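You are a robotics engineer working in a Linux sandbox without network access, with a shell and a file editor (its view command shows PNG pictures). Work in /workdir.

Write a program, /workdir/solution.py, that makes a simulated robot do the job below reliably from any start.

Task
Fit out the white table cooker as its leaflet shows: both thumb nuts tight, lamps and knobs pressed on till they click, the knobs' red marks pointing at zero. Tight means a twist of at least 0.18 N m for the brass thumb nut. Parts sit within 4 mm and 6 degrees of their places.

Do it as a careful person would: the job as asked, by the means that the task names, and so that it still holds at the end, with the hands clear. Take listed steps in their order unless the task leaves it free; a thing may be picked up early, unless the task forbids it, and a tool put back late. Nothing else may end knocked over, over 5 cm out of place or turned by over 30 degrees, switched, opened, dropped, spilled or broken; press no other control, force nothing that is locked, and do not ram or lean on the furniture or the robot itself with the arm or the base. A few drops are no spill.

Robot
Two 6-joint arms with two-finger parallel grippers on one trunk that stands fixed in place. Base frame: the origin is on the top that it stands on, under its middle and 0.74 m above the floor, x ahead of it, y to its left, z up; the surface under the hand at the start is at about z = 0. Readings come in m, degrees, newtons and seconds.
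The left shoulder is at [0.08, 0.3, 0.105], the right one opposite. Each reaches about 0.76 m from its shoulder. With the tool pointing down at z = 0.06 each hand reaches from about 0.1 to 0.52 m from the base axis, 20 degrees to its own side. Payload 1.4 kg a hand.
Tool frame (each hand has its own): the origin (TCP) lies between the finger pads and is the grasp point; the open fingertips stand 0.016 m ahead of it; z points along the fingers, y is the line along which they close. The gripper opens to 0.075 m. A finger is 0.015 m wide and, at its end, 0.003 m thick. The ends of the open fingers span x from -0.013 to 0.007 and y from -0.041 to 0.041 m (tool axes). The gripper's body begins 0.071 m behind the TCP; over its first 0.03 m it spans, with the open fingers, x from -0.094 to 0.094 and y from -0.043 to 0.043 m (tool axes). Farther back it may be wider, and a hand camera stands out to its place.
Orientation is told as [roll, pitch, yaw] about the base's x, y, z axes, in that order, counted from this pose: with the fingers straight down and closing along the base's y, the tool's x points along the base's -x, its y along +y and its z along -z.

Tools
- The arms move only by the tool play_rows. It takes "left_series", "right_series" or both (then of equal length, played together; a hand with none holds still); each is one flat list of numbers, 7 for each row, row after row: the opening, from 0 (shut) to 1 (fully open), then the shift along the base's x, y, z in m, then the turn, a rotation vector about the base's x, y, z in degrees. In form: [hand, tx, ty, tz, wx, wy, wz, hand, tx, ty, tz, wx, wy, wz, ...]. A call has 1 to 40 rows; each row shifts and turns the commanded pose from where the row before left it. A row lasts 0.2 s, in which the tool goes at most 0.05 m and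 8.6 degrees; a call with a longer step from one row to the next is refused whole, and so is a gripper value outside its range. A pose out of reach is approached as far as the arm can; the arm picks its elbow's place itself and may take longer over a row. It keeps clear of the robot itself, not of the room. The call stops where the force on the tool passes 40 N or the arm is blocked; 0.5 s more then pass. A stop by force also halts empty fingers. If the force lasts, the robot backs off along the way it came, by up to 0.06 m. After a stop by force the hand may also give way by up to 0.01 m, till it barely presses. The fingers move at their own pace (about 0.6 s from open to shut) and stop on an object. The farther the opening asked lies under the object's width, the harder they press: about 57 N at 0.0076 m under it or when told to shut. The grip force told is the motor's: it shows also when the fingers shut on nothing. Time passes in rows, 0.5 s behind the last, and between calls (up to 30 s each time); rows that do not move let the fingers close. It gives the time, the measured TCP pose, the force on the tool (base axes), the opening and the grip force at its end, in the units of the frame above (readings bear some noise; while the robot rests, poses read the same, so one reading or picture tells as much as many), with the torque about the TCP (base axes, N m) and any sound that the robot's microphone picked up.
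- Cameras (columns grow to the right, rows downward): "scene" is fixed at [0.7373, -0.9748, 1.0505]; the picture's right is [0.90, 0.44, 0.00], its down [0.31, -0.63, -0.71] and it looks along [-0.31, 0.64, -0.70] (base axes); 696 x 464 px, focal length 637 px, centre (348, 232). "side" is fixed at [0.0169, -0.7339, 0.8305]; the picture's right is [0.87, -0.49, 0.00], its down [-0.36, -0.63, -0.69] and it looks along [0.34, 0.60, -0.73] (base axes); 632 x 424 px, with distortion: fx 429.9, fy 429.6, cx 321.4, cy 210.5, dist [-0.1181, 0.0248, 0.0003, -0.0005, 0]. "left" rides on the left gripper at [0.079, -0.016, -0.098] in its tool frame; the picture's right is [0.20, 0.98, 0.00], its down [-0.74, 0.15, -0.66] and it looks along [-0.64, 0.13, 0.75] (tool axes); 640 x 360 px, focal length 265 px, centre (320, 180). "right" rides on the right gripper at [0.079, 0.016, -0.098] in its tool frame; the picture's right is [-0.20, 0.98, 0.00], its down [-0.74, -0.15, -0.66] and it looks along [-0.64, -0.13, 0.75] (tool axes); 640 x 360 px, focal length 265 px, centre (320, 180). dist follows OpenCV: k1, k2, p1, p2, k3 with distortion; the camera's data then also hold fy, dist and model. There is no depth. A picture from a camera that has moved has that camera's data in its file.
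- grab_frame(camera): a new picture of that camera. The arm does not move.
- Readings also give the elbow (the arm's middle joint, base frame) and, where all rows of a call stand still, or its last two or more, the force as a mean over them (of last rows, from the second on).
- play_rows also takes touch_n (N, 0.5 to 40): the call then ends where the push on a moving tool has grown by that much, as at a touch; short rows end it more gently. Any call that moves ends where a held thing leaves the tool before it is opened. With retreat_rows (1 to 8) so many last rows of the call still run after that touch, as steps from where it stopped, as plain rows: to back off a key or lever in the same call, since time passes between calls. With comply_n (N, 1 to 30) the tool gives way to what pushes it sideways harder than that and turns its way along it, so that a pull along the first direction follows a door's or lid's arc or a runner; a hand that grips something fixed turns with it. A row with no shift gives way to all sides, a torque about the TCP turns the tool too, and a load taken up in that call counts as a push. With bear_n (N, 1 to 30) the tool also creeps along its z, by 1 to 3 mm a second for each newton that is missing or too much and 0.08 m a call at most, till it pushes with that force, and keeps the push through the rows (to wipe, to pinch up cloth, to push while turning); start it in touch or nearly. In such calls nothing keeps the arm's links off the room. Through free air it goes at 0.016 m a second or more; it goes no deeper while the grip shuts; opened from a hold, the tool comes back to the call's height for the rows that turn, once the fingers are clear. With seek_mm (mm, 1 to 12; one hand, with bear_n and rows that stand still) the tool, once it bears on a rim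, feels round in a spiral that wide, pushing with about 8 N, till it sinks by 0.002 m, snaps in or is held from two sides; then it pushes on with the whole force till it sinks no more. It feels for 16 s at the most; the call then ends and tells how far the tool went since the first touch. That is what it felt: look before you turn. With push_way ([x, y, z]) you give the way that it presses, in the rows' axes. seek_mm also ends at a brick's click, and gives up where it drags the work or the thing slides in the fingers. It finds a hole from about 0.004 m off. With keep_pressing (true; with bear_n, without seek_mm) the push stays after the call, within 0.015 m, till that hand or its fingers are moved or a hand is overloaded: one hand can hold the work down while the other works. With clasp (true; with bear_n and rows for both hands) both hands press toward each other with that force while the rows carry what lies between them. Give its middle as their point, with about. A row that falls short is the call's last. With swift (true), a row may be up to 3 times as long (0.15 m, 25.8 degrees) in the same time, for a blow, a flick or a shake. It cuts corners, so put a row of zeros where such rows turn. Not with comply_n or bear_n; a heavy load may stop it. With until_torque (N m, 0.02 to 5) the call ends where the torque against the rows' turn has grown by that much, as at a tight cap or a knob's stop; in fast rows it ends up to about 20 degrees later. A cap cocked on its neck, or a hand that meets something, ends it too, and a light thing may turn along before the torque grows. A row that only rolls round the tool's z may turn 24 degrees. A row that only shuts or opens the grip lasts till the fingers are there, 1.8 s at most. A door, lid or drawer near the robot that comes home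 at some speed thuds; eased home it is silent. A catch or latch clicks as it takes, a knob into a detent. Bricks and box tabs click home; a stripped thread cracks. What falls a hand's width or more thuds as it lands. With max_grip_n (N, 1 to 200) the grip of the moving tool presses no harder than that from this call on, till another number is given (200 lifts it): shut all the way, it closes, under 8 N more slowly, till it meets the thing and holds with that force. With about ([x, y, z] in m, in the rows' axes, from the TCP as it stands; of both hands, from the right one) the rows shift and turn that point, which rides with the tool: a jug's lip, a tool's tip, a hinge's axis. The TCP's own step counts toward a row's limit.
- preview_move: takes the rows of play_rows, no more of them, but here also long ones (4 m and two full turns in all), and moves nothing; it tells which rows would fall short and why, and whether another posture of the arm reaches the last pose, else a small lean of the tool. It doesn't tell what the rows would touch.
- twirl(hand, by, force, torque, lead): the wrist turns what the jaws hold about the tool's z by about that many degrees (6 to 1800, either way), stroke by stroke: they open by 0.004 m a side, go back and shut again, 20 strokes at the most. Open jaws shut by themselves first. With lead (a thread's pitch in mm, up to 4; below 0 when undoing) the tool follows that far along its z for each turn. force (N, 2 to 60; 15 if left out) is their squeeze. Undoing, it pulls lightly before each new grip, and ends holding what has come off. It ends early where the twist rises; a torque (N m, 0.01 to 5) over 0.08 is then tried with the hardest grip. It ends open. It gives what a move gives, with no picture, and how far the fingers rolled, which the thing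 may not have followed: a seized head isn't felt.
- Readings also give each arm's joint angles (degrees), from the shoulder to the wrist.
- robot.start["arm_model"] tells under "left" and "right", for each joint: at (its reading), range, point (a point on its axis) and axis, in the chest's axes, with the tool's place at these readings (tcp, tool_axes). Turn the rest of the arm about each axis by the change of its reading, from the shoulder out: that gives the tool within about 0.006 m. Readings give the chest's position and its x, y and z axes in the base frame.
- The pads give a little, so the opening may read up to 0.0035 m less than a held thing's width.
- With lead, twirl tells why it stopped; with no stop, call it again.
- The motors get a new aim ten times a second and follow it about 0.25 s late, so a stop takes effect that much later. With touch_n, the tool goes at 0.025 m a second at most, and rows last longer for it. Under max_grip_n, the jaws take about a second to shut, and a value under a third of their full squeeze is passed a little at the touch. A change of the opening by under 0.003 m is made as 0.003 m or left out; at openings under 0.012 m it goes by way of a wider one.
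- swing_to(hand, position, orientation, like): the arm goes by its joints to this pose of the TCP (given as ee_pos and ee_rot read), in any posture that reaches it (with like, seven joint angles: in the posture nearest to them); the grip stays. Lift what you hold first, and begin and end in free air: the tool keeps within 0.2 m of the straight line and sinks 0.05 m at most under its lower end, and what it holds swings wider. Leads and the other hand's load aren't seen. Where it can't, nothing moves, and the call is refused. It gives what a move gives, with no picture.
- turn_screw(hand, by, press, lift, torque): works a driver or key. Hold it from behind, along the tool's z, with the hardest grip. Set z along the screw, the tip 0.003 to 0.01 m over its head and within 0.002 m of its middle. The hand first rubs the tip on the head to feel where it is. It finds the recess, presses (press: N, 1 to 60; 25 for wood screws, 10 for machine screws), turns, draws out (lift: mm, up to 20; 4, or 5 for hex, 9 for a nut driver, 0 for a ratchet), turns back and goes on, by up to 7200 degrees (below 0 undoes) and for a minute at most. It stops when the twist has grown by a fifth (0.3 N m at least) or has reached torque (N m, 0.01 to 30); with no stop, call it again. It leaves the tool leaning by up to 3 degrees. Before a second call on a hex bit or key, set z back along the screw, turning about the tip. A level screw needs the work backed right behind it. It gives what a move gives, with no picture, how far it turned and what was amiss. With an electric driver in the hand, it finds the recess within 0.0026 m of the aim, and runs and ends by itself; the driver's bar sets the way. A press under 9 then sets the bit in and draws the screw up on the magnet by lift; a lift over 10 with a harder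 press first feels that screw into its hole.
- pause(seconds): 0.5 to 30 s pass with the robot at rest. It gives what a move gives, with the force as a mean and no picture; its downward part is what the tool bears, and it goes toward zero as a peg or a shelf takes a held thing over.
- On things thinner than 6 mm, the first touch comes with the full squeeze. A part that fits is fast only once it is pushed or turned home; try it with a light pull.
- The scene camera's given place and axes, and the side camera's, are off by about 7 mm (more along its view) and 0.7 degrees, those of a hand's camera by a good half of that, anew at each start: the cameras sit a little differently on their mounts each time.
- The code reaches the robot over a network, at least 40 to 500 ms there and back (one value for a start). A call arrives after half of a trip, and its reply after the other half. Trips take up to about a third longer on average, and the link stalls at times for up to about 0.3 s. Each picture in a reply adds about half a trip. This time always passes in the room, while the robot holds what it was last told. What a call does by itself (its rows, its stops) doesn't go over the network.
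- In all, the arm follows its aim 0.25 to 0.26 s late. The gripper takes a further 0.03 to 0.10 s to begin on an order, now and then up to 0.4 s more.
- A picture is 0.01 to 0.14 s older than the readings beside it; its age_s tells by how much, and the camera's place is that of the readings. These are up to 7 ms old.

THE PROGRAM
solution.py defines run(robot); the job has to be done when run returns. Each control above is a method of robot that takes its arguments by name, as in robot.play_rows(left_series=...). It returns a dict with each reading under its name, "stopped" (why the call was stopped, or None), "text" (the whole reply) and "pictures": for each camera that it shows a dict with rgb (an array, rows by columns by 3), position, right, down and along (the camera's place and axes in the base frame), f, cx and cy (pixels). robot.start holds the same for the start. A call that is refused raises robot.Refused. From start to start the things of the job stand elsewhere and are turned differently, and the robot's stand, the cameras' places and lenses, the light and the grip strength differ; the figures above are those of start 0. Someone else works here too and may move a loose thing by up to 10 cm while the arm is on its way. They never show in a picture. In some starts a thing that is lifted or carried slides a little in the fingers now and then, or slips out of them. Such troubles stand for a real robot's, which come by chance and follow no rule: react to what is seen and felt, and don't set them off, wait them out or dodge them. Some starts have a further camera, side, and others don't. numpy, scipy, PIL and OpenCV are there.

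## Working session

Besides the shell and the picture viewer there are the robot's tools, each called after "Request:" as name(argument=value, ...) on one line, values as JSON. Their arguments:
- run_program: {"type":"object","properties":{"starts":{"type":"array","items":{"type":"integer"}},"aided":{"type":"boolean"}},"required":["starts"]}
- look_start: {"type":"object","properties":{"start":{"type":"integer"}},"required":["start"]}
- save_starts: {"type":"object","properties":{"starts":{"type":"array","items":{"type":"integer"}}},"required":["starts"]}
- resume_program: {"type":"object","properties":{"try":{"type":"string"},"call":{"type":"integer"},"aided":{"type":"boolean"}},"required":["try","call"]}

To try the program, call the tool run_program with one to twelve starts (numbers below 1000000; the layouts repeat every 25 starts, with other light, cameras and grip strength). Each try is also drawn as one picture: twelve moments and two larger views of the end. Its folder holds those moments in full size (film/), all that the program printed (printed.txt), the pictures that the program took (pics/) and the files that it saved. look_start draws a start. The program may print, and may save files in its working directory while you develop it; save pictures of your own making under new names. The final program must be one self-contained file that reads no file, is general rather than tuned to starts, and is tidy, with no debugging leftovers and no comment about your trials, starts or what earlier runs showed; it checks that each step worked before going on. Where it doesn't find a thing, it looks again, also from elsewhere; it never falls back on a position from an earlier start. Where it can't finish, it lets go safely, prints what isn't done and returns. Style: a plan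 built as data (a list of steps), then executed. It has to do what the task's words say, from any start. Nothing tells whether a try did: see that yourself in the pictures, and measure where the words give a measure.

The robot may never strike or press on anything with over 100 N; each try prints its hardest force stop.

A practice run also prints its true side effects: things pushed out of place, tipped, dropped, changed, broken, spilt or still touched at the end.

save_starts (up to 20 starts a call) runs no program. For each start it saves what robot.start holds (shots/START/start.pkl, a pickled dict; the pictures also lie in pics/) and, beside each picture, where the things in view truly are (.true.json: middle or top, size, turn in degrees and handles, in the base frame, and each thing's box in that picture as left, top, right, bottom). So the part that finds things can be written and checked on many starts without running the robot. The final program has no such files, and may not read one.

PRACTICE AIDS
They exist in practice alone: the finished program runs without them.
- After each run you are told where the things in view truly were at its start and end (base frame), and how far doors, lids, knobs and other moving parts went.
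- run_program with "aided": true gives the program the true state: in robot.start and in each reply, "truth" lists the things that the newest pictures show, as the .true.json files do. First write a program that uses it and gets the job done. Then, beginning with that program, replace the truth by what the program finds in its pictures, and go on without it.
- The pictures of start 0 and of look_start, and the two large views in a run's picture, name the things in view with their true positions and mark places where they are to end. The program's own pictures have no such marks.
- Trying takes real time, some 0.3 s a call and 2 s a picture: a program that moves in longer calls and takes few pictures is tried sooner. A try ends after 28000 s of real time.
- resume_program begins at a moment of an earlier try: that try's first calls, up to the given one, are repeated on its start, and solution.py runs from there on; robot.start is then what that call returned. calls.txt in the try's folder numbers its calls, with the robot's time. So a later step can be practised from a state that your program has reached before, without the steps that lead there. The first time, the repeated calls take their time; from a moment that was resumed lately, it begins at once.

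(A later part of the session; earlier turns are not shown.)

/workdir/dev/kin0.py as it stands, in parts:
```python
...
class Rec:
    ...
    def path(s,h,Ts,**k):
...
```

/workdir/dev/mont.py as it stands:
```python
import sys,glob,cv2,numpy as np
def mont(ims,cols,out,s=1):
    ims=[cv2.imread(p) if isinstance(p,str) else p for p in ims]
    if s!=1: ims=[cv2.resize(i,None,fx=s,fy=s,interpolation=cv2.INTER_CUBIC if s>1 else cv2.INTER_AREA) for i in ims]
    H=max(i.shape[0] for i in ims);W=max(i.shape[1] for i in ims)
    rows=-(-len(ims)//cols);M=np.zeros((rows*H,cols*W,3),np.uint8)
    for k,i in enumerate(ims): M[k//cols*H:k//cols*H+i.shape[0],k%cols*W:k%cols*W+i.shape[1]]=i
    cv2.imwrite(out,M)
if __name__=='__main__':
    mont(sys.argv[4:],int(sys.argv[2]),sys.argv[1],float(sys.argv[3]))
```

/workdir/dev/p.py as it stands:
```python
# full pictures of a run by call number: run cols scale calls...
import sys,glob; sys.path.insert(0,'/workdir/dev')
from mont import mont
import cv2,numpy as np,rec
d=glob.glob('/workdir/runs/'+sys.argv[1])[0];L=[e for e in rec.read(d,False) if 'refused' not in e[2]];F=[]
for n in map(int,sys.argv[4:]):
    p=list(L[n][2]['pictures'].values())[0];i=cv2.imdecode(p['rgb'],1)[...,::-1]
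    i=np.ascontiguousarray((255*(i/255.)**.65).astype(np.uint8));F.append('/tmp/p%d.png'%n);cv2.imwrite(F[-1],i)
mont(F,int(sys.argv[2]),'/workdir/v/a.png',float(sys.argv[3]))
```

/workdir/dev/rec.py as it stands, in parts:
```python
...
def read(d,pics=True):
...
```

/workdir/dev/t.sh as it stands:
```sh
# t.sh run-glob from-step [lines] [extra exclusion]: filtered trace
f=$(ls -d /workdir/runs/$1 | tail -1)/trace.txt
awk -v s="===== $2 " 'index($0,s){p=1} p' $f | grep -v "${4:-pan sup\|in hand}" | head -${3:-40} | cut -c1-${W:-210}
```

```bash
cd /workdir; cat src/k_job.py
```

```text
# ------------------------------------------------------------------------------------------------
# Taking things up and putting them down
# ------------------------------------------------------------------------------------------------

class Handler(Bench):

    def holder(self):
        return next((hand for hand in self.hands if hand.held), None)

    def recover(self):
        """After a trouble: frees fingers that grip a fitted part, and feels whether a carried one is still there."""
        for hand in self.hands:
            if hand.held:
                hand.set_opening(0, max_grip_n=hand.held.kind.squeeze)
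                if hand.width < 3 * MM:
                    thing, hand.held = hand.held, None
                    print(f"the {thing.kind.name} has slipped out of the {hand.name} hand")
                    self.rescan(hand.tool[:2, 3], (0.13, 0.13))
            elif hand.opening == 0 and hand.width > 4 * MM:
                self.let_go(hand, hand.width)

    def fetch(self, slot, goal, stopovers):
        """Takes up a part for a slot, first of all one that lies in the pan. Gives the hand that holds it."""
        def effort(thing):
            in_pan = np.all(np.abs(apply(inv(self.pan.pose), thing.middle)[:2]) < (0.14, 0.2))
            in_the_way = norm(thing.middle[:2] - goal[:2, 3]) < 2.5 * thing.kind.shape.reach
            return (norm(thing.middle - goal[:3, 3]) + (abs(thing.pose[2, 2]) < 0.99) + len(thing.failed_grasps)
                    - 1.5 * in_pan - 3 * (in_pan and in_the_way))

        thing = min(self.find(slot.kind), key=effort)
        if not thing.sure and abs(thing.pose[2, 2]) < 0.999:
            self.inspect(thing)
        planner = Planner(self.hands, slot, goal, Terrain(self.others(thing)))
        score, hand, grasp, width, play = planner.pick(thing.pose, thing.failed_grasps, stopovers)
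        if score < -2 or len(thing.failed_grasps) > 3:
            thing.failed_grasps = [np.eye(4)]
            if thing.sure and not thing.kind.mass:
                self.nudge(thing)
            self.inspect(thing)
            raise Trouble(f"there is no room to take the {thing.kind.name}")
        terrain = self.make_way(hand)
        hand.opening = min((width + 2 * play) / hand.FULL_WIDTH, 1.0)
        hand.travel(backed(thing.pose @ grasp, HOVER), terrain, 15 * MM)
        self.refresh(hand, thing)
        self.grip(hand, thing, grasp, width)
        return hand

    def touch(self, tips, terrain):
        """Brings shut fingertips over the first of some points, all of which they can reach. Gives hand and frame."""
        tools = np.array([fingers_down(tip, (0, -15, 15, -30)).reshape(-1, 4, 4) for tip in tips])
        quality = np.array([rate(hand, tools, 0, terrain, 0).min(0) - 0.4 * hand.arm.posture(tools[0])[:, 1]
                            for hand in self.hands])
        side, k = np.unravel_index(np.nanargmax(quality), quality.shape)
        if quality[side, k] < -2:
            raise Trouble("the fingertips cannot get there")
        hand = self.hands[side]
        hand.opening = 0.0
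        hand.travel(shift(z=20 * MM) @ tools[0, k], self.make_way(hand), 10 * MM)
        return hand, tools[0, k]

    def nudge(self, thing):
        """Drags a thing a little way into the open, with the shut fingertips on top of it."""
        terrain, feet = Terrain(self.others(thing)), apply(thing.pose, thing.kind.feet)
        home = np.array([0.35, 0.3 * np.sign(thing.middle[1]), 0])

        def crowding(step):
            in_the_way = max((terrain.height(feet + share * step) - feet[:, 2]).max() for share in (0.3, 0.6, 1))
            around = terrain.height(grid(thing.middle + step, (0.035, 0.035), 2 * MM)) - feet[:, 2].min()
            astray = norm(thing.middle + step - home)
            return 10 * max(in_the_way, 0) + np.abs(around).clip(0, 0.025).mean() + 0.03 * astray

        step = min((rot(EZ * angle * DEG) @ EX * 22 * MM for angle in range(0, 360, 15)), key=crowding)
        top = np.r_[thing.middle[:2], Terrain([thing]).wide[terrain.cell(thing.middle)]]
        hand, tool = self.touch([top, top + step], terrain)
        hand.move(tool, heed=0)
        hand.push(3)
        hand.follow(hand.line(hand.tool, shift(*step) @ hand.tool), 0.15, heed=0, bear=3)
        hand.lift(HOVER)
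        if TRACE: trace("nudged", thing.kind.name, step / MM)
        thing.pose = shift(*0.7 * step) @ thing.pose

    def refresh(self, hand, thing):
        """Takes a picture of a loose thing under the hand, and corrects its place by it."""
        others = self.others(thing)
        scene = Scene(hand.view(), others)
        firmness = firm_at(thing.kind, thing.pose, [3 * MM, 3 * MM, 0.3 * MM], [0.3 * DEG, 0.3 * DEG, 6 * DEG])
        fit = track(thing.kind, thing.pose, firmness, scene, others)
        if not fit or marks_belie(thing.kind, fit.pose, scene):
            self.inspect(thing)
            raise Trouble(f"the {thing.kind.name} lay otherwise than it had seemed")
        thing.pose = fit.pose

    def grip(self, hand, thing, grasp, width):
        """Comes down round a thing, shuts the fingers and lifts it."""
        tool = thing.pose @ grasp
        thing.failed_grasps.append(tool)
        thing.sure = False
        for attempt in range(3):
            near = backed(tool, 22 * MM)
            hand.follow([*hand.line(hand.tool, near, 2), *hand.line(near, tool)])
            if TRACE: trace("grip off", mmdeg(gap(inv(tool) @ hand.tool, np.eye(4))))
            if np.all(np.abs((inv(tool) @ hand.tool)[:3, 3]) < (np.array([2, 2.5, 2]) + 0.5 * attempt) * MM):
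                break
            hand.move(backed(hand.tool, HOVER), heed=0)
        else:
            raise Trouble(f"the fingers do not get down round the {thing.kind.name}")
        hand.set_opening(0, max_grip_n=thing.kind.squeeze)
        if TRACE: trace("width %.1f of %.1f force %.0f" % (hand.width / MM, width / MM, hand.reply[hand.name + "_grip_force"]), mmdeg(gap(inv(tool) @ hand.tool, np.eye(4))))
        if not -5 * MM < hand.width - width < 3 * MM:
            self.let_go(hand, max(width, hand.width))
            self.inspect(thing)
            raise Trouble(f"the fingers did not shut on the {thing.kind.name} as they should")
        off = gap(inv(tool) @ hand.tool, np.eye(4)) * [1, 0, 1, 0, 1, thing.kind.is_round]
        hand.held, hand.held_width = thing, hand.width
        hand.in_hand = hand.as_gripped = inv(grasp @ moved(np.eye(4), off))
        self.things.remove(thing)
        thing.failed_grasps.pop()
        hand.lift(HOVER)
        self.see_held(hand, hand.view())

    def see_held(self, hand, view):
        """Learns from a picture how the hand holds its part. Tells whether it was to be seen."""
        kind, scene = hand.held.kind, Scene(view, self.things)
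        pose = view.tool @ hand.as_gripped
        for looseness in (1, 3, 6):
            firmness = firm_in(view.tool, pose, np.array([1.5 * looseness, 0.4, looseness]) * MM,
                               np.array([1.5, 4 * looseness, 5 if kind.is_round else 1.5]) * DEG)
            fit = track(kind, pose, firmness, scene, self.things, expected=looseness == 1)
            if fit and (looseness == 1 or fit.merit > 0.5 and fit.count > 20):
                hand.in_hand = inv(view.tool) @ fit.pose
                if TRACE: trace("in hand", looseness, mmdeg(gap(hand.in_hand, hand.as_gripped)))
                if looseness > 1:
                    hand.as_gripped = hand.in_hand
                return True
        return False

    def let_go(self, hand, width):
        """Opens the fingers just enough and draws them away."""
        if hand.held:
            hand.held.pose = hand.tool @ hand.in_hand
            self.things.append(hand.held)
        hand.held = None
        hand.set_opening(width + 7 * MM)
        away = backed(hand.tool, HOVER)
        try:
            hand.move(away, last=0.25, heed=0)
        except Trouble:
            hand.move(away, last=0.25, heed=0)

    def put_down(self, hand, planner):
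        """Puts the part down where it can be taken in a better way, or else back where it was.

        One that has slid in the fingers may hang lower than is known, and is set down by feel.
        """
        thing, grasp = hand.held, inv(hand.in_hand)
        *_, rest, release = planner.stopover(hand, grasp[None], np.array([hand.width]), np.ones(1))
        if TRACE: trace("stopover", _[:2], rest is not None and rest[:3, 3])
        if rest is None:
            rest = release = thing.pose
        spare, by_feel = (thing.kind.height, {"touch_n": 8}) if hand.has_slid else (0, {})
        hand.travel(shift(z=15 * MM + spare) @ release @ grasp, self.make_way(hand), 15 * MM, 12 * MM + spare)
        with contextlib.suppress(Trouble):
            hand.move(shift(z=-2.5 * MM) @ release @ grasp, heed=0, **by_feel)
        self.let_go(hand, max(hand.width, hand.held_width))
        thing.pose, thing.sure = rest, True
        self.refresh(hand, thing)


# ------------------------------------------------------------------------------------------------
# The job
# ------------------------------------------------------------------------------------------------

class Job(Handler):
    TRIES, DABS = 12, 32
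    CLUTCH_GRIP, SEATED_TORQUE, TIGHT_TORQUE, WIDE = 13, 0.12, 0.48, 14 * MM
    PUSHES = (8, 0), (14, 0), (19, 0), (23, 0), (15, 3), (20, 5), (27, 0), (25, 6)

    def __init__(self, robot):
        super().__init__(robot)
        self.done, self.snaps_before = set(), 0

    @property
    def snaps(self):
        return sum(hand.snaps for hand in self.hands)

    def execute(self, plan):
        """Works on the first step that is not done, until all are or one has failed too often."""
        tries = collections.Counter()
        while self.open_steps(plan) and tries[self.open_steps(plan)[0]] < self.TRIES:
            step = action, *slots = self.open_steps(plan)[0]
            tries[step] += 1
            if TRACE: self.checkpoint(step, tries[step])
            try:
                self.recover()
                getattr(self, action)(*slots)
                self.done.add(step)
            except FAULTS as trouble:
                print(f"{describe(step)}: {trouble}")
                if TRACE: trace("TROUBLE", trouble, "" if isinstance(trouble, Trouble) else traceback.format_exc())

    def open_steps(self, plan):
        return [step for step in plan if step not in self.done]

    def leave(self):
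        """Puts down what is still held and takes both hands clear."""
        for _ in range(3):
            try:
                self.recover()
                hand = self.holder()
                if hand:
                    slot = next(slot for _, slot, *_ in PLAN if slot.kind is hand.held.kind)
                    self.put_down(hand, self.planner(slot))
                for hand in self.hands:
                    hand.park(Terrain(self.things))
                return
            except FAULTS as trouble:
                print(trouble)

    def part_in(self, slot):
        return next((thing for thing in self.things if slot and thing.slot is slot), None)

    def undo(self, slot, reason):
        """Counts a part as loose again, and its steps as not done."""
        thing = self.part_in(slot)
        thing.slot, thing.sure = None, False
        self.done = {step for step in self.done if slot not in step}
        self.inspect(thing)
        raise Trouble(f"the {slot.name} {reason}")

    def goal(self, slot):
        """A part's place, shifted along with the part that it goes on."""
        goal, host = self.pan.pose @ slot.place, self.part_in(slot.host)
        if host:
            goal[:2, 3] = (host.pose @ inv(slot.host.place) @ slot.place)[:2, 3]
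        return goal

    def planner(self, slot):
        return Planner(self.hands, slot, self.goal(slot), Terrain(self.things))

    def fit(self, slot):
        """Brings a part to its place, by way of the bench if it has to be held otherwise."""
        for stopovers in range(5):
            hand = self.holder() or self.fetch(slot, self.goal(slot), stopovers)
            planner = self.planner(slot)
            quality = planner.rate_goals(hand, inv(hand.in_hand)[None], hand.width)[:, 0]
            if TRACE: trace("goal quality", quality.max().round(2))
            if quality.max() > planner.enough - 0.4 * stopovers and not hand.has_slid:
                break
            self.put_down(hand, planner)
        else:
            raise Trouble("the part cannot be held as its place needs")
        thing, (early, same) = hand.held, planner.endings[quality.argmax()]
        thing.pose, hand.in_hand, hand.as_gripped = (T @ inv(same) for T in (thing.pose, hand.in_hand, hand.as_gripped))
        above = shift(z=slot.engage + 20 * MM) @ self.goal(slot)
        hand.travel(above @ inv(hand.in_hand), self.make_way(hand), 15 * MM)
        self.snaps_before = self.snaps
        if not self.feel_in(hand, slot, early):
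            thing.failed_grasps.append(thing.pose @ inv(hand.in_hand))
            self.put_down(hand, planner)
            self.inspect(thing)
            self.rescan(above[:2, 3], (0.08, 0.08), 3)
            raise Trouble("the part does not go into its place")
        self.let_go(hand, hand.width)
        thing.slot = slot
        self.confirm(slot, [hand.view()])

    def aim(self, hand, slot):
        """Takes a picture of the held part over its place, and gives the frame that the part is to reach."""
        view = hand.view()
        seen = self.sight_pan(view, [Thing(hand.held.kind, view.tool @ hand.in_hand)])
        self.see_held(hand, view)
        return seen @ self.goal(slot)

    def feel_in(self, hand, slot, early):
        """Dabs the held part at its place, here and there, until it goes in. Tells whether it did."""
        kind, goal = hand.held.kind, self.aim(hand, slot)
        landings, drift, blocked, depth = [], np.zeros(3), 0, slot.engage - early
        for count in range(self.DABS):
            tip, mouth = hand.in_hand[:3, 3], shift(z=slot.engage) @ goal
            offset = next_offset([apply(tool, tip) - mouth[:3, 3] for tool in landings], slot.play)
            tool = shift(*offset - drift) @ mouth @ inv(hand.in_hand)
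            away = apply(hand.tool, tip) - apply(tool, tip)
            if count == 0 or norm(away[:2]) > 4 * MM or away[2] < -3 * MM or norm(gap(hand.tool, tool)[3:5]) > 2 * DEG:
                hand.poise(tool, tip, 8 * MM)
                away[2] = 0
            hand.ease_off(tip, mouth[2, 3] + max(8 * MM, away[2] + 5 * MM))
            if TRACE: hover = apply(hand.tool, tip) - mouth[:3, 3]
            hand.dab(tool, tip, min(8 * MM, depth + 3 * MM), not kind.is_round or not kind.spins)
            rim = np.median([mouth[2, 3], *(apply(landing, tip)[2] for landing in landings)])
            if mouth[2, 3] - 3 * MM < apply(hand.tool, tip)[2] < rim - MM:
                hand.sink(tip, 4 * MM)
            landings.append(hand.tool)
            landed = apply(hand.tool, tip) - mouth[:3, 3]
            if TRACE: trace("dab", count, "hover", (hover / MM).round(1), "aim", offset[:2] / MM, "landed", (landed / MM).round(1), (gap(hand.tool, tool)[3:] / DEG).round(1), hand.reply[hand.name + "_contact_force"])
            passed, blocked = landed[2] < -3 * MM, blocked + (landed[2] > 5.5 * MM)
            if passed:
                hand.move(shift(*landed[:2], early - 2.5 * MM) @ goal @ inv(hand.in_hand), heed=0)
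            elif blocked > 4:
                break
            else:
                drift[:2] += (landed - offset)[:2].clip(-1.5 * MM, 1.5 * MM) * max(0.3, 1 / (count + 1.5))
            if passed or count % (2 if kind.mass else 6) == 0:
                goal = self.aim(hand, slot)
                high = (apply(hand.tool @ hand.in_hand, kind.feet) - apply(goal, kind.feet))[:, 2].max()
                if TRACE: trace("seen", mmdeg(gap(hand.tool @ hand.in_hand, goal)), "high %.1f early %.0f" % (high / MM, early / MM), "IN" * bool(high < early + depth / 2))
                if high < early + depth / 2:
                    return True
        return False

    def offset_in(self, slot, view, sunk):
        """How far from its place a view shows a fitted part; None if it does not show it there."""
        thing, seen = self.part_in(slot), self.sight_pan(view)
        others, goal = self.others(thing), seen @ shift(z=-sunk) @ self.goal(slot)
        spread = np.array([0.8, 0.8, 2] if slot.travel else [3, 3, 0.2]) * MM
        twist = (12 if thing.kind is KNOB else 4) * DEG
        scene = Scene(view, others)
        fit = track(thing.kind, goal, firm_at(thing.kind, goal, spread, [0.3 * DEG, 0.3 * DEG, twist]), scene, others)
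        if TRACE: trace("CHECK", slot.name, fit and mmdeg(gap(fit.pose, goal)))
        if not fit or marks_belie(thing.kind, fit.pose, scene):
            return None
        angle = mark_angle(view, fit.pose) if thing.kind is KNOB else 0.0
        if angle is None:
            return None
        fit.pose = fit.pose @ turn(EZ, angle)
        off = gap(fit.pose, goal)
        askew = abs(off[5]) > 5 * DEG and not (thing.kind.spins or slot.host)
        if norm(off[:2]) > 3 * MM or abs(off[2]) > 4 * MM or askew:
            return None
        thing.pose = inv(seen) @ fit.pose
        return off

    def confirm(self, slot, views, sunk=0.0):
        """Makes sure that a part sits in its slot, from these views or else from closer ones. Gives its offset."""
        points = apply(self.goal(slot), slot.kind.feet[::12] * [1, 1, 0] + slot.kind.height * EZ)
        for closer in (False, True):
            views = self.look(points, 3, max(0.11, slot.kind.shape.reach)) if closer else views
            offsets = [off for off in (self.offset_in(slot, view, sunk) for view in views) if off is not None]
            if offsets:
                return np.median(offsets, 0)
        self.undo(slot, "does not sit in its place")

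    def review(self, *slots):
        """Looks the fitted parts over once more."""
        for on_the_left in (False, True):
            own = [slot for slot in slots if (slot.place[1, 3] > 0) == on_the_left]
            views = self.look(np.array([apply(self.goal(slot), slot.kind.height * EZ) for slot in own]), 3, 0.14)
            for slot in own:
                self.confirm(slot, best_views(views, self.goal(slot)[:3, 3], 3, slot.kind.shape.reach), slot.travel)

    def press(self, slot):
        """Presses a part home with the shut fingertips, harder and harder and rocking it, until it snaps in."""
        thing = self.part_in(slot)
        for _ in range(2):
            top = apply(thing.pose, slot.kind.height * EZ)
            hand, tool = self.touch([top, top - 4 * MM * EZ], Terrain(self.others(thing)))
            tool = self.sight_pan(hand.view()) @ tool
            hand.move(shift(z=-2 * MM) @ tool, heed=0)
            for force, rocking in self.PUSHES:
                hand.push(force, rocking)
                if TRACE: trace("push", force, rocking, mmdeg(gap(hand.tool, tool)), hand.reply[hand.name + "_contact_force"])
                if self.snaps > self.snaps_before:
                    break
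            hand.push(1)
            hand.lift(HOVER)
            snapped = self.snaps > self.snaps_before
            self.confirm(slot, [hand.view()], slot.travel * snapped)
            if snapped:
                return
        self.undo(slot, "does not snap in")

    def straddle(self, slot, tip, share):
        """Lowers open fingers round a fitted round part, at some share of the longest stroke that turns it clockwise.

        Gives the hand and the postures of that stroke.
        """
        terrain, width = Terrain(self.others(self.part_in(slot))), slot.kind.widths[0]
        strokes = [(hand, tools[longest_run(rate(hand, tools, width, terrain, self.WIDE / 2, 10 * MM) > 0)])
                   for hand in self.hands for tools in fingers_down(tip, (0, -8, -16))]
        hand, tools = max(strokes, key=lambda stroke: len(stroke[1]) - 15 * tilt_of(stroke[1][:1]).sum())
        first = int(share * len(tools))
        hand.opening = (width + self.WIDE) / hand.FULL_WIDTH
        hand.travel(hand.arm.tool(hand.rise(tools[first], 25 * MM)[-1], hand.way), self.make_way(hand), 10 * MM)
        tools = self.sight_pan(hand.view()) @ tools
        hand.move(tools[first])
        if TRACE: trace("straddle", hand.name, len(tools) * 5, "tilt %.0f" % (tilt_of(tools[0]) / DEG), mmdeg(gap(hand.tool, tools[first])))
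        return hand, hand.arm.posture(tools, hand.way)

    def clasp(self, hand, slot, force):
        hand.set_opening(0, max_grip_n=force)
        if abs(hand.width - slot.kind.widths[0]) > 4 * MM:
            self.let_go(hand, slot.kind.widths[0])
            self.undo(slot, "is not between the fingers")

    def point(self, slot):
        """Turns a knob until its red mark points at zero."""
        for _ in range(5):
            off = self.confirm(slot, [], slot.travel * (("press", slot) in self.done))[5]
            if TRACE: trace("MARK OFF %.1f" % (off / DEG))
            if abs(off) < 2 * DEG:
                return
            axis = self.part_in(slot).pose[:3, 3]
            hand, _ = self.straddle(slot, axis + 6 * MM * EZ, 0.5)
            self.clasp(hand, slot, 15)
            if TRACE: before = hand.tool
            hand.twist(hand.tool, -off)
            if TRACE: trace("turned", mmdeg(gap(hand.tool, before)), hand.torque)
            self.let_go(hand, hand.width + 4 * MM)
        self.undo(slot, "does not point at zero")

    def run_down(self, slot):
        """Spins a nut down its stud, with a grip so light that it slips once the nut is seated."""
        hand, stroke = self.straddle(slot, apply(self.goal(slot), (6 * MM - slot.travel) * EZ), 0)
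        width = slot.kind.widths[0]
        for _ in range(int(3600 * DEG / np.ptp(stroke[:, 5])) + 1):
            self.clasp(hand, slot, self.CLUTCH_GRIP)
            try:
                hand.follow(stroke, 1.25, heed=0, bear=2, until_torque=self.SEATED_TORQUE)
            except Trouble:
                if TRACE: trace("STOP", hand.reply["stopped"], hand.reply[hand.name + "_moment"], hand.width)
                break
            if TRACE: trace("stroke", _, hand.reply[hand.name + "_moment"], hand.reply[hand.name + "_contact_force"], "grip", hand.reply[hand.name + "_grip_force"], mmdeg(gap(hand.tool, hand.arm.tool(stroke[-1], hand.way))))
            hand.set_opening(width + self.WIDE)
            hand.follow(stroke[::-1], 1.25)
        self.let_go(hand, width + 7 * MM)

    def tighten(self, slot):
        """Twists a seated nut with a hard grip, a little at a time, until it resists enough."""
        hand, _ = self.straddle(slot, apply(self.goal(slot), (6 * MM - slot.travel) * EZ), 0.2)
        self.clasp(hand, slot, 200)
        start, angle = hand.tool, 0.0
        while angle < 64 * DEG and (angle < 8 * DEG or hand.torque < self.TIGHT_TORQUE):
            angle += 4 * DEG
            hand.twist(start, -angle)
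            if TRACE: trace("twist", mmdeg(gap(hand.tool, start)), hand.reply[hand.name + "_moment"], hand.width)
        tight = hand.torque >= self.TIGHT_TORQUE
        hand.play([hand.idle])
        self.let_go(hand, slot.kind.widths[0] + 7 * MM)
        if not tight:
            self.done.discard(("run_down", slot))
            raise Trouble("the nut still turns")
        if self.confirm(slot, [], slot.travel)[2] > 2 * MM:
            raise Trouble("the nut is not down on the panel")


def describe(step):
    action, *slots = step
    return f"{action.replace('_', ' ')} {slots[0].name if len(slots) == 1 else 'the fitted parts'}"


def run(robot):
    job = Job(robot)
    for _ in range(3):
        try:
            job.survey()
            break
        except FAULTS as trouble:
            print(trouble)
    else:
        print("not done: the bench could not be surveyed, so nothing is fitted")
        return
    job.execute(PLAN)
    job.leave()
    for step in job.open_steps(PLAN):
        print("not done:", describe(step))
```

```bash
cd /workdir; export OMP_NUM_THREADS=1; W=190 sh dev/t.sh 028_start131 11 70; sed -n '400,450p' runs/028_start131/calls.txt | cut -c1-200
```

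```text
 399 ===== 11 fit right element try 1 t 757 real 1414
 399 plan element ['1.50 right', '-9.00 left'] tilt 0
 402 track element sup 0.81/0.74 n 243 mean 5.6 merit 1.37 moved [0.2 -0.3 0.1 | 0.1 0.1 0.3] #116
 402 marks element own 635/106 best 653/147
 403 grip off [0.1 0.2 -0.2 | -0.2 -0.0 0.4]
 404 width 14.6 of 14.0 force 55 [1.0 -0.8 -0.6 | 0.1 0.4 0.5]
 406 track element sup 0.46/0.26 n 162 mean 4.8 merit 0.92 moved [0.5 0.8 0.2 | 4.0 -0.4 1.0] #117
 406 goal quality 1.5
 407 TROUBLE the right arm was stopped: stopped in row 5 (right hand): the held thing left the tool; the commanded pose is now the measured one 
 407 ===== 11 fit right element try 2 t 773 real 1433
 421 rescan [ 0.37 -0.25] missing [] ['#118', '#119', '#120', '#121', '#122', '#123']
 421 plan element ['1.50 right', '-9.00 left'] tilt 0
 423 track element sup 0.80/0.80 n 227 mean 5.6 merit 1.36 moved [0.5 -0.0 0.1 | 0.1 0.0 0.9] #124
 423 marks element own 634/106 best 1591/274
 424 grip off [0.3 0.1 -0.0 | 0.0 -0.3 0.2]
 425 width 14.6 of 14.0 force 55 [1.2 0.1 0.1 | -0.1 -0.1 -0.0]
 426 TROUBLE the right arm was stopped: stopped in row 3 (right hand): the held thing left the tool; the commanded pose is now the measured one 
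 426 ===== 11 fit right element try 3 t 807 real 1483
 441 rescan [ 0.337 -0.316] missing [] ['#125', '#126', '#127', '#128', '#129', '#130']
 441 plan element ['1.50 right', '-9.00 left'] tilt 0
 443 track element sup 0.81/0.74 n 232 mean 5.5 merit 1.35 moved [0.1 -0.2 0.2 | 0.2 0.2 0.1] #131
 443 marks element own 635/106 best 1510/254
 444 grip off [0.4 0.4 0.4 | -0.1 -0.1 -0.1]
 445 width 14.6 of 14.0 force 54 [1.0 0.4 -0.0 | -0.1 0.2 -0.0]
 447 track element sup 0.47/0.46 n 201 mean 5.1 merit 0.92 moved [1.8 9.8 -0.8 | -1.4 -0.2 -6.2] #132
 447 goal quality 1.5
 448 TROUBLE the right arm was stopped: stopped in row 7 (right hand): the held thing left the tool; the commanded pose is now the measured one 
 448 ===== 11 fit right element try 4 t 845 real 1534
 462 rescan [ 0.39  -0.153] missing ['element', 'thumb nut'] ['#133', '#134', '#135', '#136', '#137', '#138']
 462 plan element ['-9.00 right', '1.50 left'] tilt 0
 465 track element sup 0.86/0.49 n 181 mean 5.6 merit 1.33 moved [0.1 0.8 0.7 | 0.2 -0.7 0.0] #139
 465 marks element own 0/0 best 125/256
 466 grip off [1.9 1.2 -1.2 | -0.3 -0.1 -0.1]
 467 width 14.0 of 14.0 force 55 [1.6 0.6 -0.7 | -0.2 -0.0 -0.3]
 469 track element sup 0.79/0.73 n 127 mean 5.4 merit 1.25 moved [0.2 1.3 -0.4 | 0.3 -0.7 -0.2] #140
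 469 goal quality 1.5
 471 track element sup 0.77/0.62 n 112 mean 2.9 merit 0.96 moved [-0.1 1.5 -0.3 | 0.3 -0.3 -0.3] #141
 473 dab 0 hover [ 2.9 -5.9 11.5] aim [0. 0.] landed [ 4.  -4.9  6.8] [-1.1 -0.5  0.4] [-0.7, 2.6, 0.2]
 474 track element sup 0.55/0.49 n 115 mean 2.7 merit 0.76 moved [-0.2 0.2 0.6 | -0.5 -1.3 -1.3] #142
 474 seen [4.0 -6.6 19.3 | -2.0 -1.6 -0.6] high 22.9 early 0 
 476 dab 1 hover [ 0.9 -2.   8.2] aim [0. 0.] landed [ 1.1 -1.6  4.9] [-0.9 -0.6  0.6] [-1.1, 4.6, 1.7]
 478 dab 2 hover [0.3 1.2 5.3] aim [-0.25  0.5 ] landed [0.3 1.4 5.1] [-0.8 -0.4  0.4] [-1.7, 1.0, 1.2]
 479 track element sup 0.37/0.43 n 122 mean 2.8 merit 0.66 moved [-1.0 0.2 -0.4 | 1.8 -2.8 -2.5] #143
 479 seen [-1.2 1.4 15.0 | 1.6 -1.9 -0.8] high 18.5 early 0 
 483 dab 3 hover [-5.3  0.4  5.4] aim [1.   0.25] landed [-4.3  0.   3.2] [ 0.1 -0.4 -0.4] [-1.2, 2.5, 1.4]
 485 dab 4 hover [-2.  -1.1  5.3] aim [1.   0.25] landed [-2.2 -1.   3.5] [-0.3 -0.3  0. ] [-0.6, 2.0, 0.0]
 486 track element sup 0.38/0.59 n 136 mean 2.9 merit 0.77 moved [-2.0 -2.7 5.7 | -3.0 -2.6 -2.4] #144
 486 seen [-1.7 -2.7 20.5 | -5.1 0.1 0.2] high 27.9 early 0 
 489 dab 5 hover [ 2.   1.5 17.8] aim [0.75 0.5 ] landed [ 2.7  3.7 -2.2] [-0.   1.1  0.5] [-2.2, 3.8, 3.2]
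 493 dab 6 hover [4.1 2.1 9.6] aim [0.5 0.5] landed [ 2.9  3.6 -0.7] [-0.3  1.5  0.7] [-0.7, 2.9, 2.4]
 494 track element sup 0.23/0.13 n 127 mean 2.7 merit 0.48 moved [-0.8 0.2 -0.8 | 3.0 -3.1 -1.9] #145
 494 track element sup 0.23/0.13 n 137 mean 2.7 merit 0.49 moved [-1.0 0.3 -0.4 | 3.3 -3.0 -1.9] #146
 494 track element sup 0.23/0.14 n 136 mean 2.7 merit 0.49 moved [-1.1 0.2 -0.3 | 3.3 -2.9 -1.9] #147
 494 seen [2.4 2.7 10.7 | -0.4 1.4 0.6] high 13.4 early 0 
 497 dab 7 hover [ 2.7 -1.2  7.8] aim [0.25 0.25] landed [ 2.3  2.6 -0.3] [0.1 0.3 0.7] [-1.0, 3.6, 1.8]
 501 dab 8 hover [2.5 2.5 6. ] aim [0.25 0.  ] landed [1.8 2.3 0.8] [-0.5 -0.3  0.6] [-1.8, 3.0, 2.3]
 502 track element sup 0.24/0.51 n 150 mean 2.8 merit 0.63 moved [-3.7 -6.2 7.4 | -5.0 -1.4 -6.1] #148
 502 seen [0.8 -0.8 14.0 | -2.6 0.6 -2.9] high 17.8 early 0 
 505 dab 9 hover [-2.2 -2.3 11.5] aim [-1.25  0.75] landed [-2.9  0.6 -1.1] [ 0.2 -0.1  0.3] [-1.5, 2.0, 3.2]
 507 dab 10 hover [-2.1 -0.2  5.4] aim [-0.5   1.25] landed [-2.  -0.1  5. ] [-0.6 -0.8  0.3] [-0.7, 3.1, 1.9]
 508 track element sup 0.20/0.32 n 149 mean 2.9 merit 0.59 moved [-3.2 -3.1 1.3 | -1.3 -0.4 -4.0] #149
 508 seen [-2.1 3.1 10.1 | 2.8 0.1 2.4] high 14.1 early 0 
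 511 dab 11 hover [-2.5  0.1  5.4] aim [ 0.  -0.5] landed [-3.  -0.3  4.6] [-0.2 -1.2 -0. ] [-1.7, 3.8, 1.8]
 514 dab 12 hover [-2.8 -0.2  7.4] aim [ 0.25 -0.5 ] landed [-2.3  0.1  4.7] [ 0.  -1.5 -0.1] [-1.5, 2.9, 2.8]
 515 track element sup 0.25/0.24 n 125 mean 2.7 merit 0.51 moved [-1.8 -0.8 -0.3 | 0.7 -0.7 -2.0] #150
 515 track element sup 0.25/0.20 n 127 mean 2.7 merit 0.51 moved [-1.8 -0.7 -0.2 | 0.7 -0.5 -2.5] #151
 515 seen [1.8 5.0 13.9 | 2.2 -1.6 1.7] high 17.8 early 0 
 519 dab 13 hover [0.6 4.  7.1] aim [-0.5 -1. ] landed [-0.8 -0.5  4.3] [-0.6 -0.1 -0.2] [-1.8, 2.2, 2.6]
 522 dab 14 hover [-0.3 -2.3  9.4] aim [ 0.25 -1.5 ] landed [-0.5 -1.7  6.4] [-1.1 -0.2 -0.1] [-0.7, 2.3, 2.9]
 523 track element sup 0.36/0.42 n 157 mean 2.8 merit 0.65 moved [-7.9 -5.8 3.2 | -3.6 2.2 -6.9] #152
400 761.5 s play_rows
401 766.4 s play_rows
402 766.5 s grab_frame
403 768.0 s play_rows
404 769.5 s play_rows
405 770.8 s play_rows
406 770.9 s grab_frame
407 772.6 s play_rows
408 773.5 s play_rows
409 774.4 s swing_to
410 777.3 s play_rows
411 777.4 s grab_frame
412 780.0 s play_rows
413 780.2 s grab_frame
414 782.6 s play_rows
415 782.8 s grab_frame
416 788.1 s play_rows
417 788.3 s grab_frame
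418 790.2 s play_rows
419 790.4 s grab_frame
420 794.3 s play_rows
421 794.5 s grab_frame
422 802.8 s play_rows
423 803.0 s grab_frame
424 804.5 s play_rows
425 805.5 s play_rows
426 807.2 s play_rows
427 808.0 s play_rows
428 809.2 s play_rows
429 810.0 s swing_to
430 811.9 s play_rows
431 812.0 s grab_frame
432 815.2 s play_rows
433 815.3 s grab_frame
434 818.1 s play_rows
435 818.2 s grab_frame
436 822.2 s play_rows
437 822.4 s grab_frame
438 826.3 s play_rows
439 826.4 s grab_frame
440 829.2 s play_rows
441 829.3 s grab_frame
442 838.5 s play_rows
443 838.7 s grab_frame
444 840.2 s play_rows
445 841.2 s play_rows
446 842.5 s play_rows
447 842.6 s grab_frame
448 845.0 s play_rows
449 845.9 s play_rows
450 846.8 s swing_to
```

```bash
cd /workdir; cat dev/r14.py; cat dev/r15.py; cat dev/rec.py; cat dev/stub.py
```

```text
from lib import *
import rec,re
rows=[]
for d in sorted(glob.glob('runs/02[2458]_start*')):
    L=[e for e in rec.read(d,False) if 'refused' not in e[2]]
    step=None;ev=[]
    for l in open(d+'/trace.txt'):
        m=re.search(r'===== (\d+) (.*) try (\d+)',l)
        if m: step=int(m.group(1)) if m.group(3)=='1' else None
        if step is None: continue
        m=re.match(r' *(\d+) grip off \[(\S+) (\S+) (\S+)',l)
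        if m: ev.append((step,int(m.group(1)),np.array([float(m.group(k)) for k in (2,3,4)])))
        if re.match(r' *\d+ (width|inspect)',l): step=None
    last=None
    for step,n,off in ev:
        if step!=last: job,_=pickle.load(open(d+'/ck_%02d.pkl'%step,'rb'));last=step
        a,k,r=L[n];h=[x for x in job.hands if x.name+'_series' in k][0];h.note(r);T=h.arm.tool(h.q,np.array([0,1,0,0,0,0]))
        kind=PLAN[step][1].kind;th=min([t for t in job.loose() if t.kind is kind],key=lambda t:norm(t.middle-T[:3,3]))
        ter=Terrain(job.others(th));G=grid(T[:2,3],(.11,.11),1*MM).reshape(-1,3);G[:,2]=ter.height(G)
        P=apply(inv(T),G)/MM;w=h.width/MM/2
        P=P[(np.abs(P[:,1])>w-3)&(np.abs(P[:,1])<w+20)&(P[:,2]<16)&(P[:,0]>-110)&(P[:,0]<20)];P[:,1]=np.abs(P[:,1])-w
        rows.append((d,step,n,off,r[h.name+'_contact_force'],P.astype(np.float32),tilt_of(T)/DEG))
pickle.dump(rows,open('/tmp/grips.pkl','wb'));print(len(rows))
from lib import *
rows=pickle.load(open('/tmp/grips.pkl','rb'))
S=8;im=np.full((2,100*S,130*S,3),255,np.uint8)
for d,step,n,off,F,P,tilt in rows:
    blocked=off[2]<-3.5
    Q=P[(P[:,1]>0)&(P[:,1]<3)]
    for x,y,z in Q[::1]:
        u,v=int((x+110)*S),int((z+82)*S)
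        if 0<=u<130*S and 0<=v<100*S: cv2.circle(im[int(blocked)],(u,v),1,(0,0,255) if blocked else (200,80,0),-1)
    if len(Q):
        pen=[(Q[:,0]-(-5.3-s*(14.2-Q[:,2])))[(Q[:,0]<6)&(Q[:,2]<11)].max(initial=-99) for s in (.81,1.08)]
        if pen[1]>-1: print(d[-12:],step,n,off,F,np.round(pen,1),'tilt %.0f'%tilt,'BLOCKED'*bool(blocked))
for i in im:
    cv2.polylines(i,[np.int32([((x+110)*S,(z+82)*S) for z,x in [*FINGER[:,[0,1]][::-1],*FINGER[:,[0,2]]]])],False,(0,160,0),1)
    cv2.line(i,(int(104.7*S),int(96.2*S)),(16*S,14*S),(0,0,0),1)
cv2.imwrite('v/a.png',np.hstack(im))
print(sum(r[3][2]<-3.5 for r in rows))
# logging wrapper round the robot (development only)
import pickle,cv2,numpy as np,time
class Log:
    def __init__(s,robot,path='log.pkl'):
        s._r=robot;s.start=robot.start;s.Refused=robot.Refused;s._f=open(path,'wb');s.n=0;s._put('start',{},robot.start)
    def _put(s,n,k,r):
        r=dict(r)
        if 'pictures' in r: r['pictures']={c:{**p,'rgb':cv2.imencode('.png',np.asarray(p['rgb']),[cv2.IMWRITE_PNG_COMPRESSION,1])[1]} for c,p in r['pictures'].items()}
        pickle.dump((n,k,r),s._f);s._f.flush()
    def note(s,**k): s._put('note',k,{})
    def __getattr__(s,n):
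        def f(**k):
            try: r=getattr(s._r,n)(**k)
            except s.Refused as e: s._put(n,k,{'refused':str(e)});raise
            s.n+=1;s._put(n,k,r);return r
        return f
def read(d,pics=True):
    out=[]
    with open(d+'/log.pkl','rb') as f:
        while True:
            try: n,k,r=pickle.load(f)
            except Exception: break
            if pics:
                for p in r.get('pictures',{}).values(): p['rgb']=cv2.imdecode(p['rgb'],1)
            out.append((n,k,r))
    return out
import sys
sys.path.insert(0,'/workdir/dev')
from drive import run
```

```bash
cd /workdir; export OMP_NUM_THREADS=1; python3 dev/p.py 028_start131 3 0.8 402 406 411 423 443 447; python3 - <<'E'
import sys;sys.path.insert(0,'dev')
import rec
L=[e for e in rec.read('runs/028_start131',False) if 'refused' not in e[2]]
for n in (404,405,407,408,425,426,427,445,446,448):
    a,k,r=L[n];print(n,a,{x:(len(v)//7 if 'series' in x else v) for x,v in k.items()},r['right_ee_pos'],r['right_grip_width'],r['right_contact_force'],r.get('heard'),r['stopped'])
print(L[407][2]['text'])
E
```

```text
404 play_rows {'right_series': 1, 'max_grip_n': 200} [0.3172, -0.3453, 0.0391] 0.0146 [-0.6, -0.2, 3.0] None None
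405 play_rows {'right_series': 3} [0.3171, -0.3463, 0.0671] 0.0146 [1.0, 0.1, -3.7] None None
407 play_rows {'right_series': 11} [0.3681, -0.2595, 0.0996] 0.0 [-1.0, -1.3, -1.2] None stopped in row 5 (right hand): the held thing left the tool; the commanded pose is now the measured one
408 play_rows {'right_series': 1, 'max_grip_n': 200} [0.3685, -0.2595, 0.0997] 0.0 [0.3, 0.2, 0.4] None None
425 play_rows {'right_series': 1, 'max_grip_n': 200} [0.3413, -0.3262, 0.0386] 0.0146 [-0.7, -0.7, 3.4] None None
426 play_rows {'right_series': 3} [0.3366, -0.3275, 0.0727] 0.0 [-0.8, -0.7, -0.7] None stopped in row 3 (right hand): the held thing left the tool; the commanded pose is now the measured one
427 play_rows {'right_series': 1, 'max_grip_n': 200} [0.3373, -0.3273, 0.0731] 0.0 [-0.1, -0.2, 0.9] None None
445 play_rows {'right_series': 1, 'max_grip_n': 200} [0.3386, -0.3285, 0.0386] 0.0146 [0.5, 1.1, 3.4] None None
446 play_rows {'right_series': 3} [0.3371, -0.3285, 0.0684] 0.0146 [0.5, -0.2, -3.7] None None
448 play_rows {'right_series': 10} [0.3855, -0.1595, 0.107] 0.0 [-2.3, -1.1, -0.2] None stopped in row 7 (right hand): the held thing left the tool; the commanded pose is now the measured one
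t: 772.6
left_ee_pos: [0.313, 0.394, 0.1508]
left_ee_rot: [0.1, -2.0, 20.4]
left_contact_force: [-1.1, -0.6, -0.2]
left_moment: [-0.01, -0.03, 0.02]
left_grip_width: 0.0484
left_grip_force: 0.0
left_joint angles: [-20.4, 7.5, 0.0, 90.4, 80.1, 90.1, 0.0]
left_elbow: [0.111, 0.3189, 0.3669]
right_ee_pos: [0.3681, -0.2595, 0.0996]
right_ee_rot: [0.1, 1.2, 88.2]
right_contact_force: [-1.0, -1.3, -1.2]
right_moment: [0.0, -0.01, 0.0]
right_grip_width: 0.0
right_grip_force: 41.8
right_joint angles: [15.8, 11.3, 0.0, 98.2, 70.9, 91.1, -72.4]
right_elbow: [0.1291, -0.28, 0.364]
right joints allow a turn about the tool's z of: [200.0, -40.0]
chest position: [-0.0002, 0.0001, 0.1051]
chest axes: [[1.0, 0.0, 0.0], [0.0, 1.0, 0.0], [0.0, 0.0, 1.0]]
stopped in row 5 (right hand): the held thing left the tool; the commanded pose is now the measured one
```

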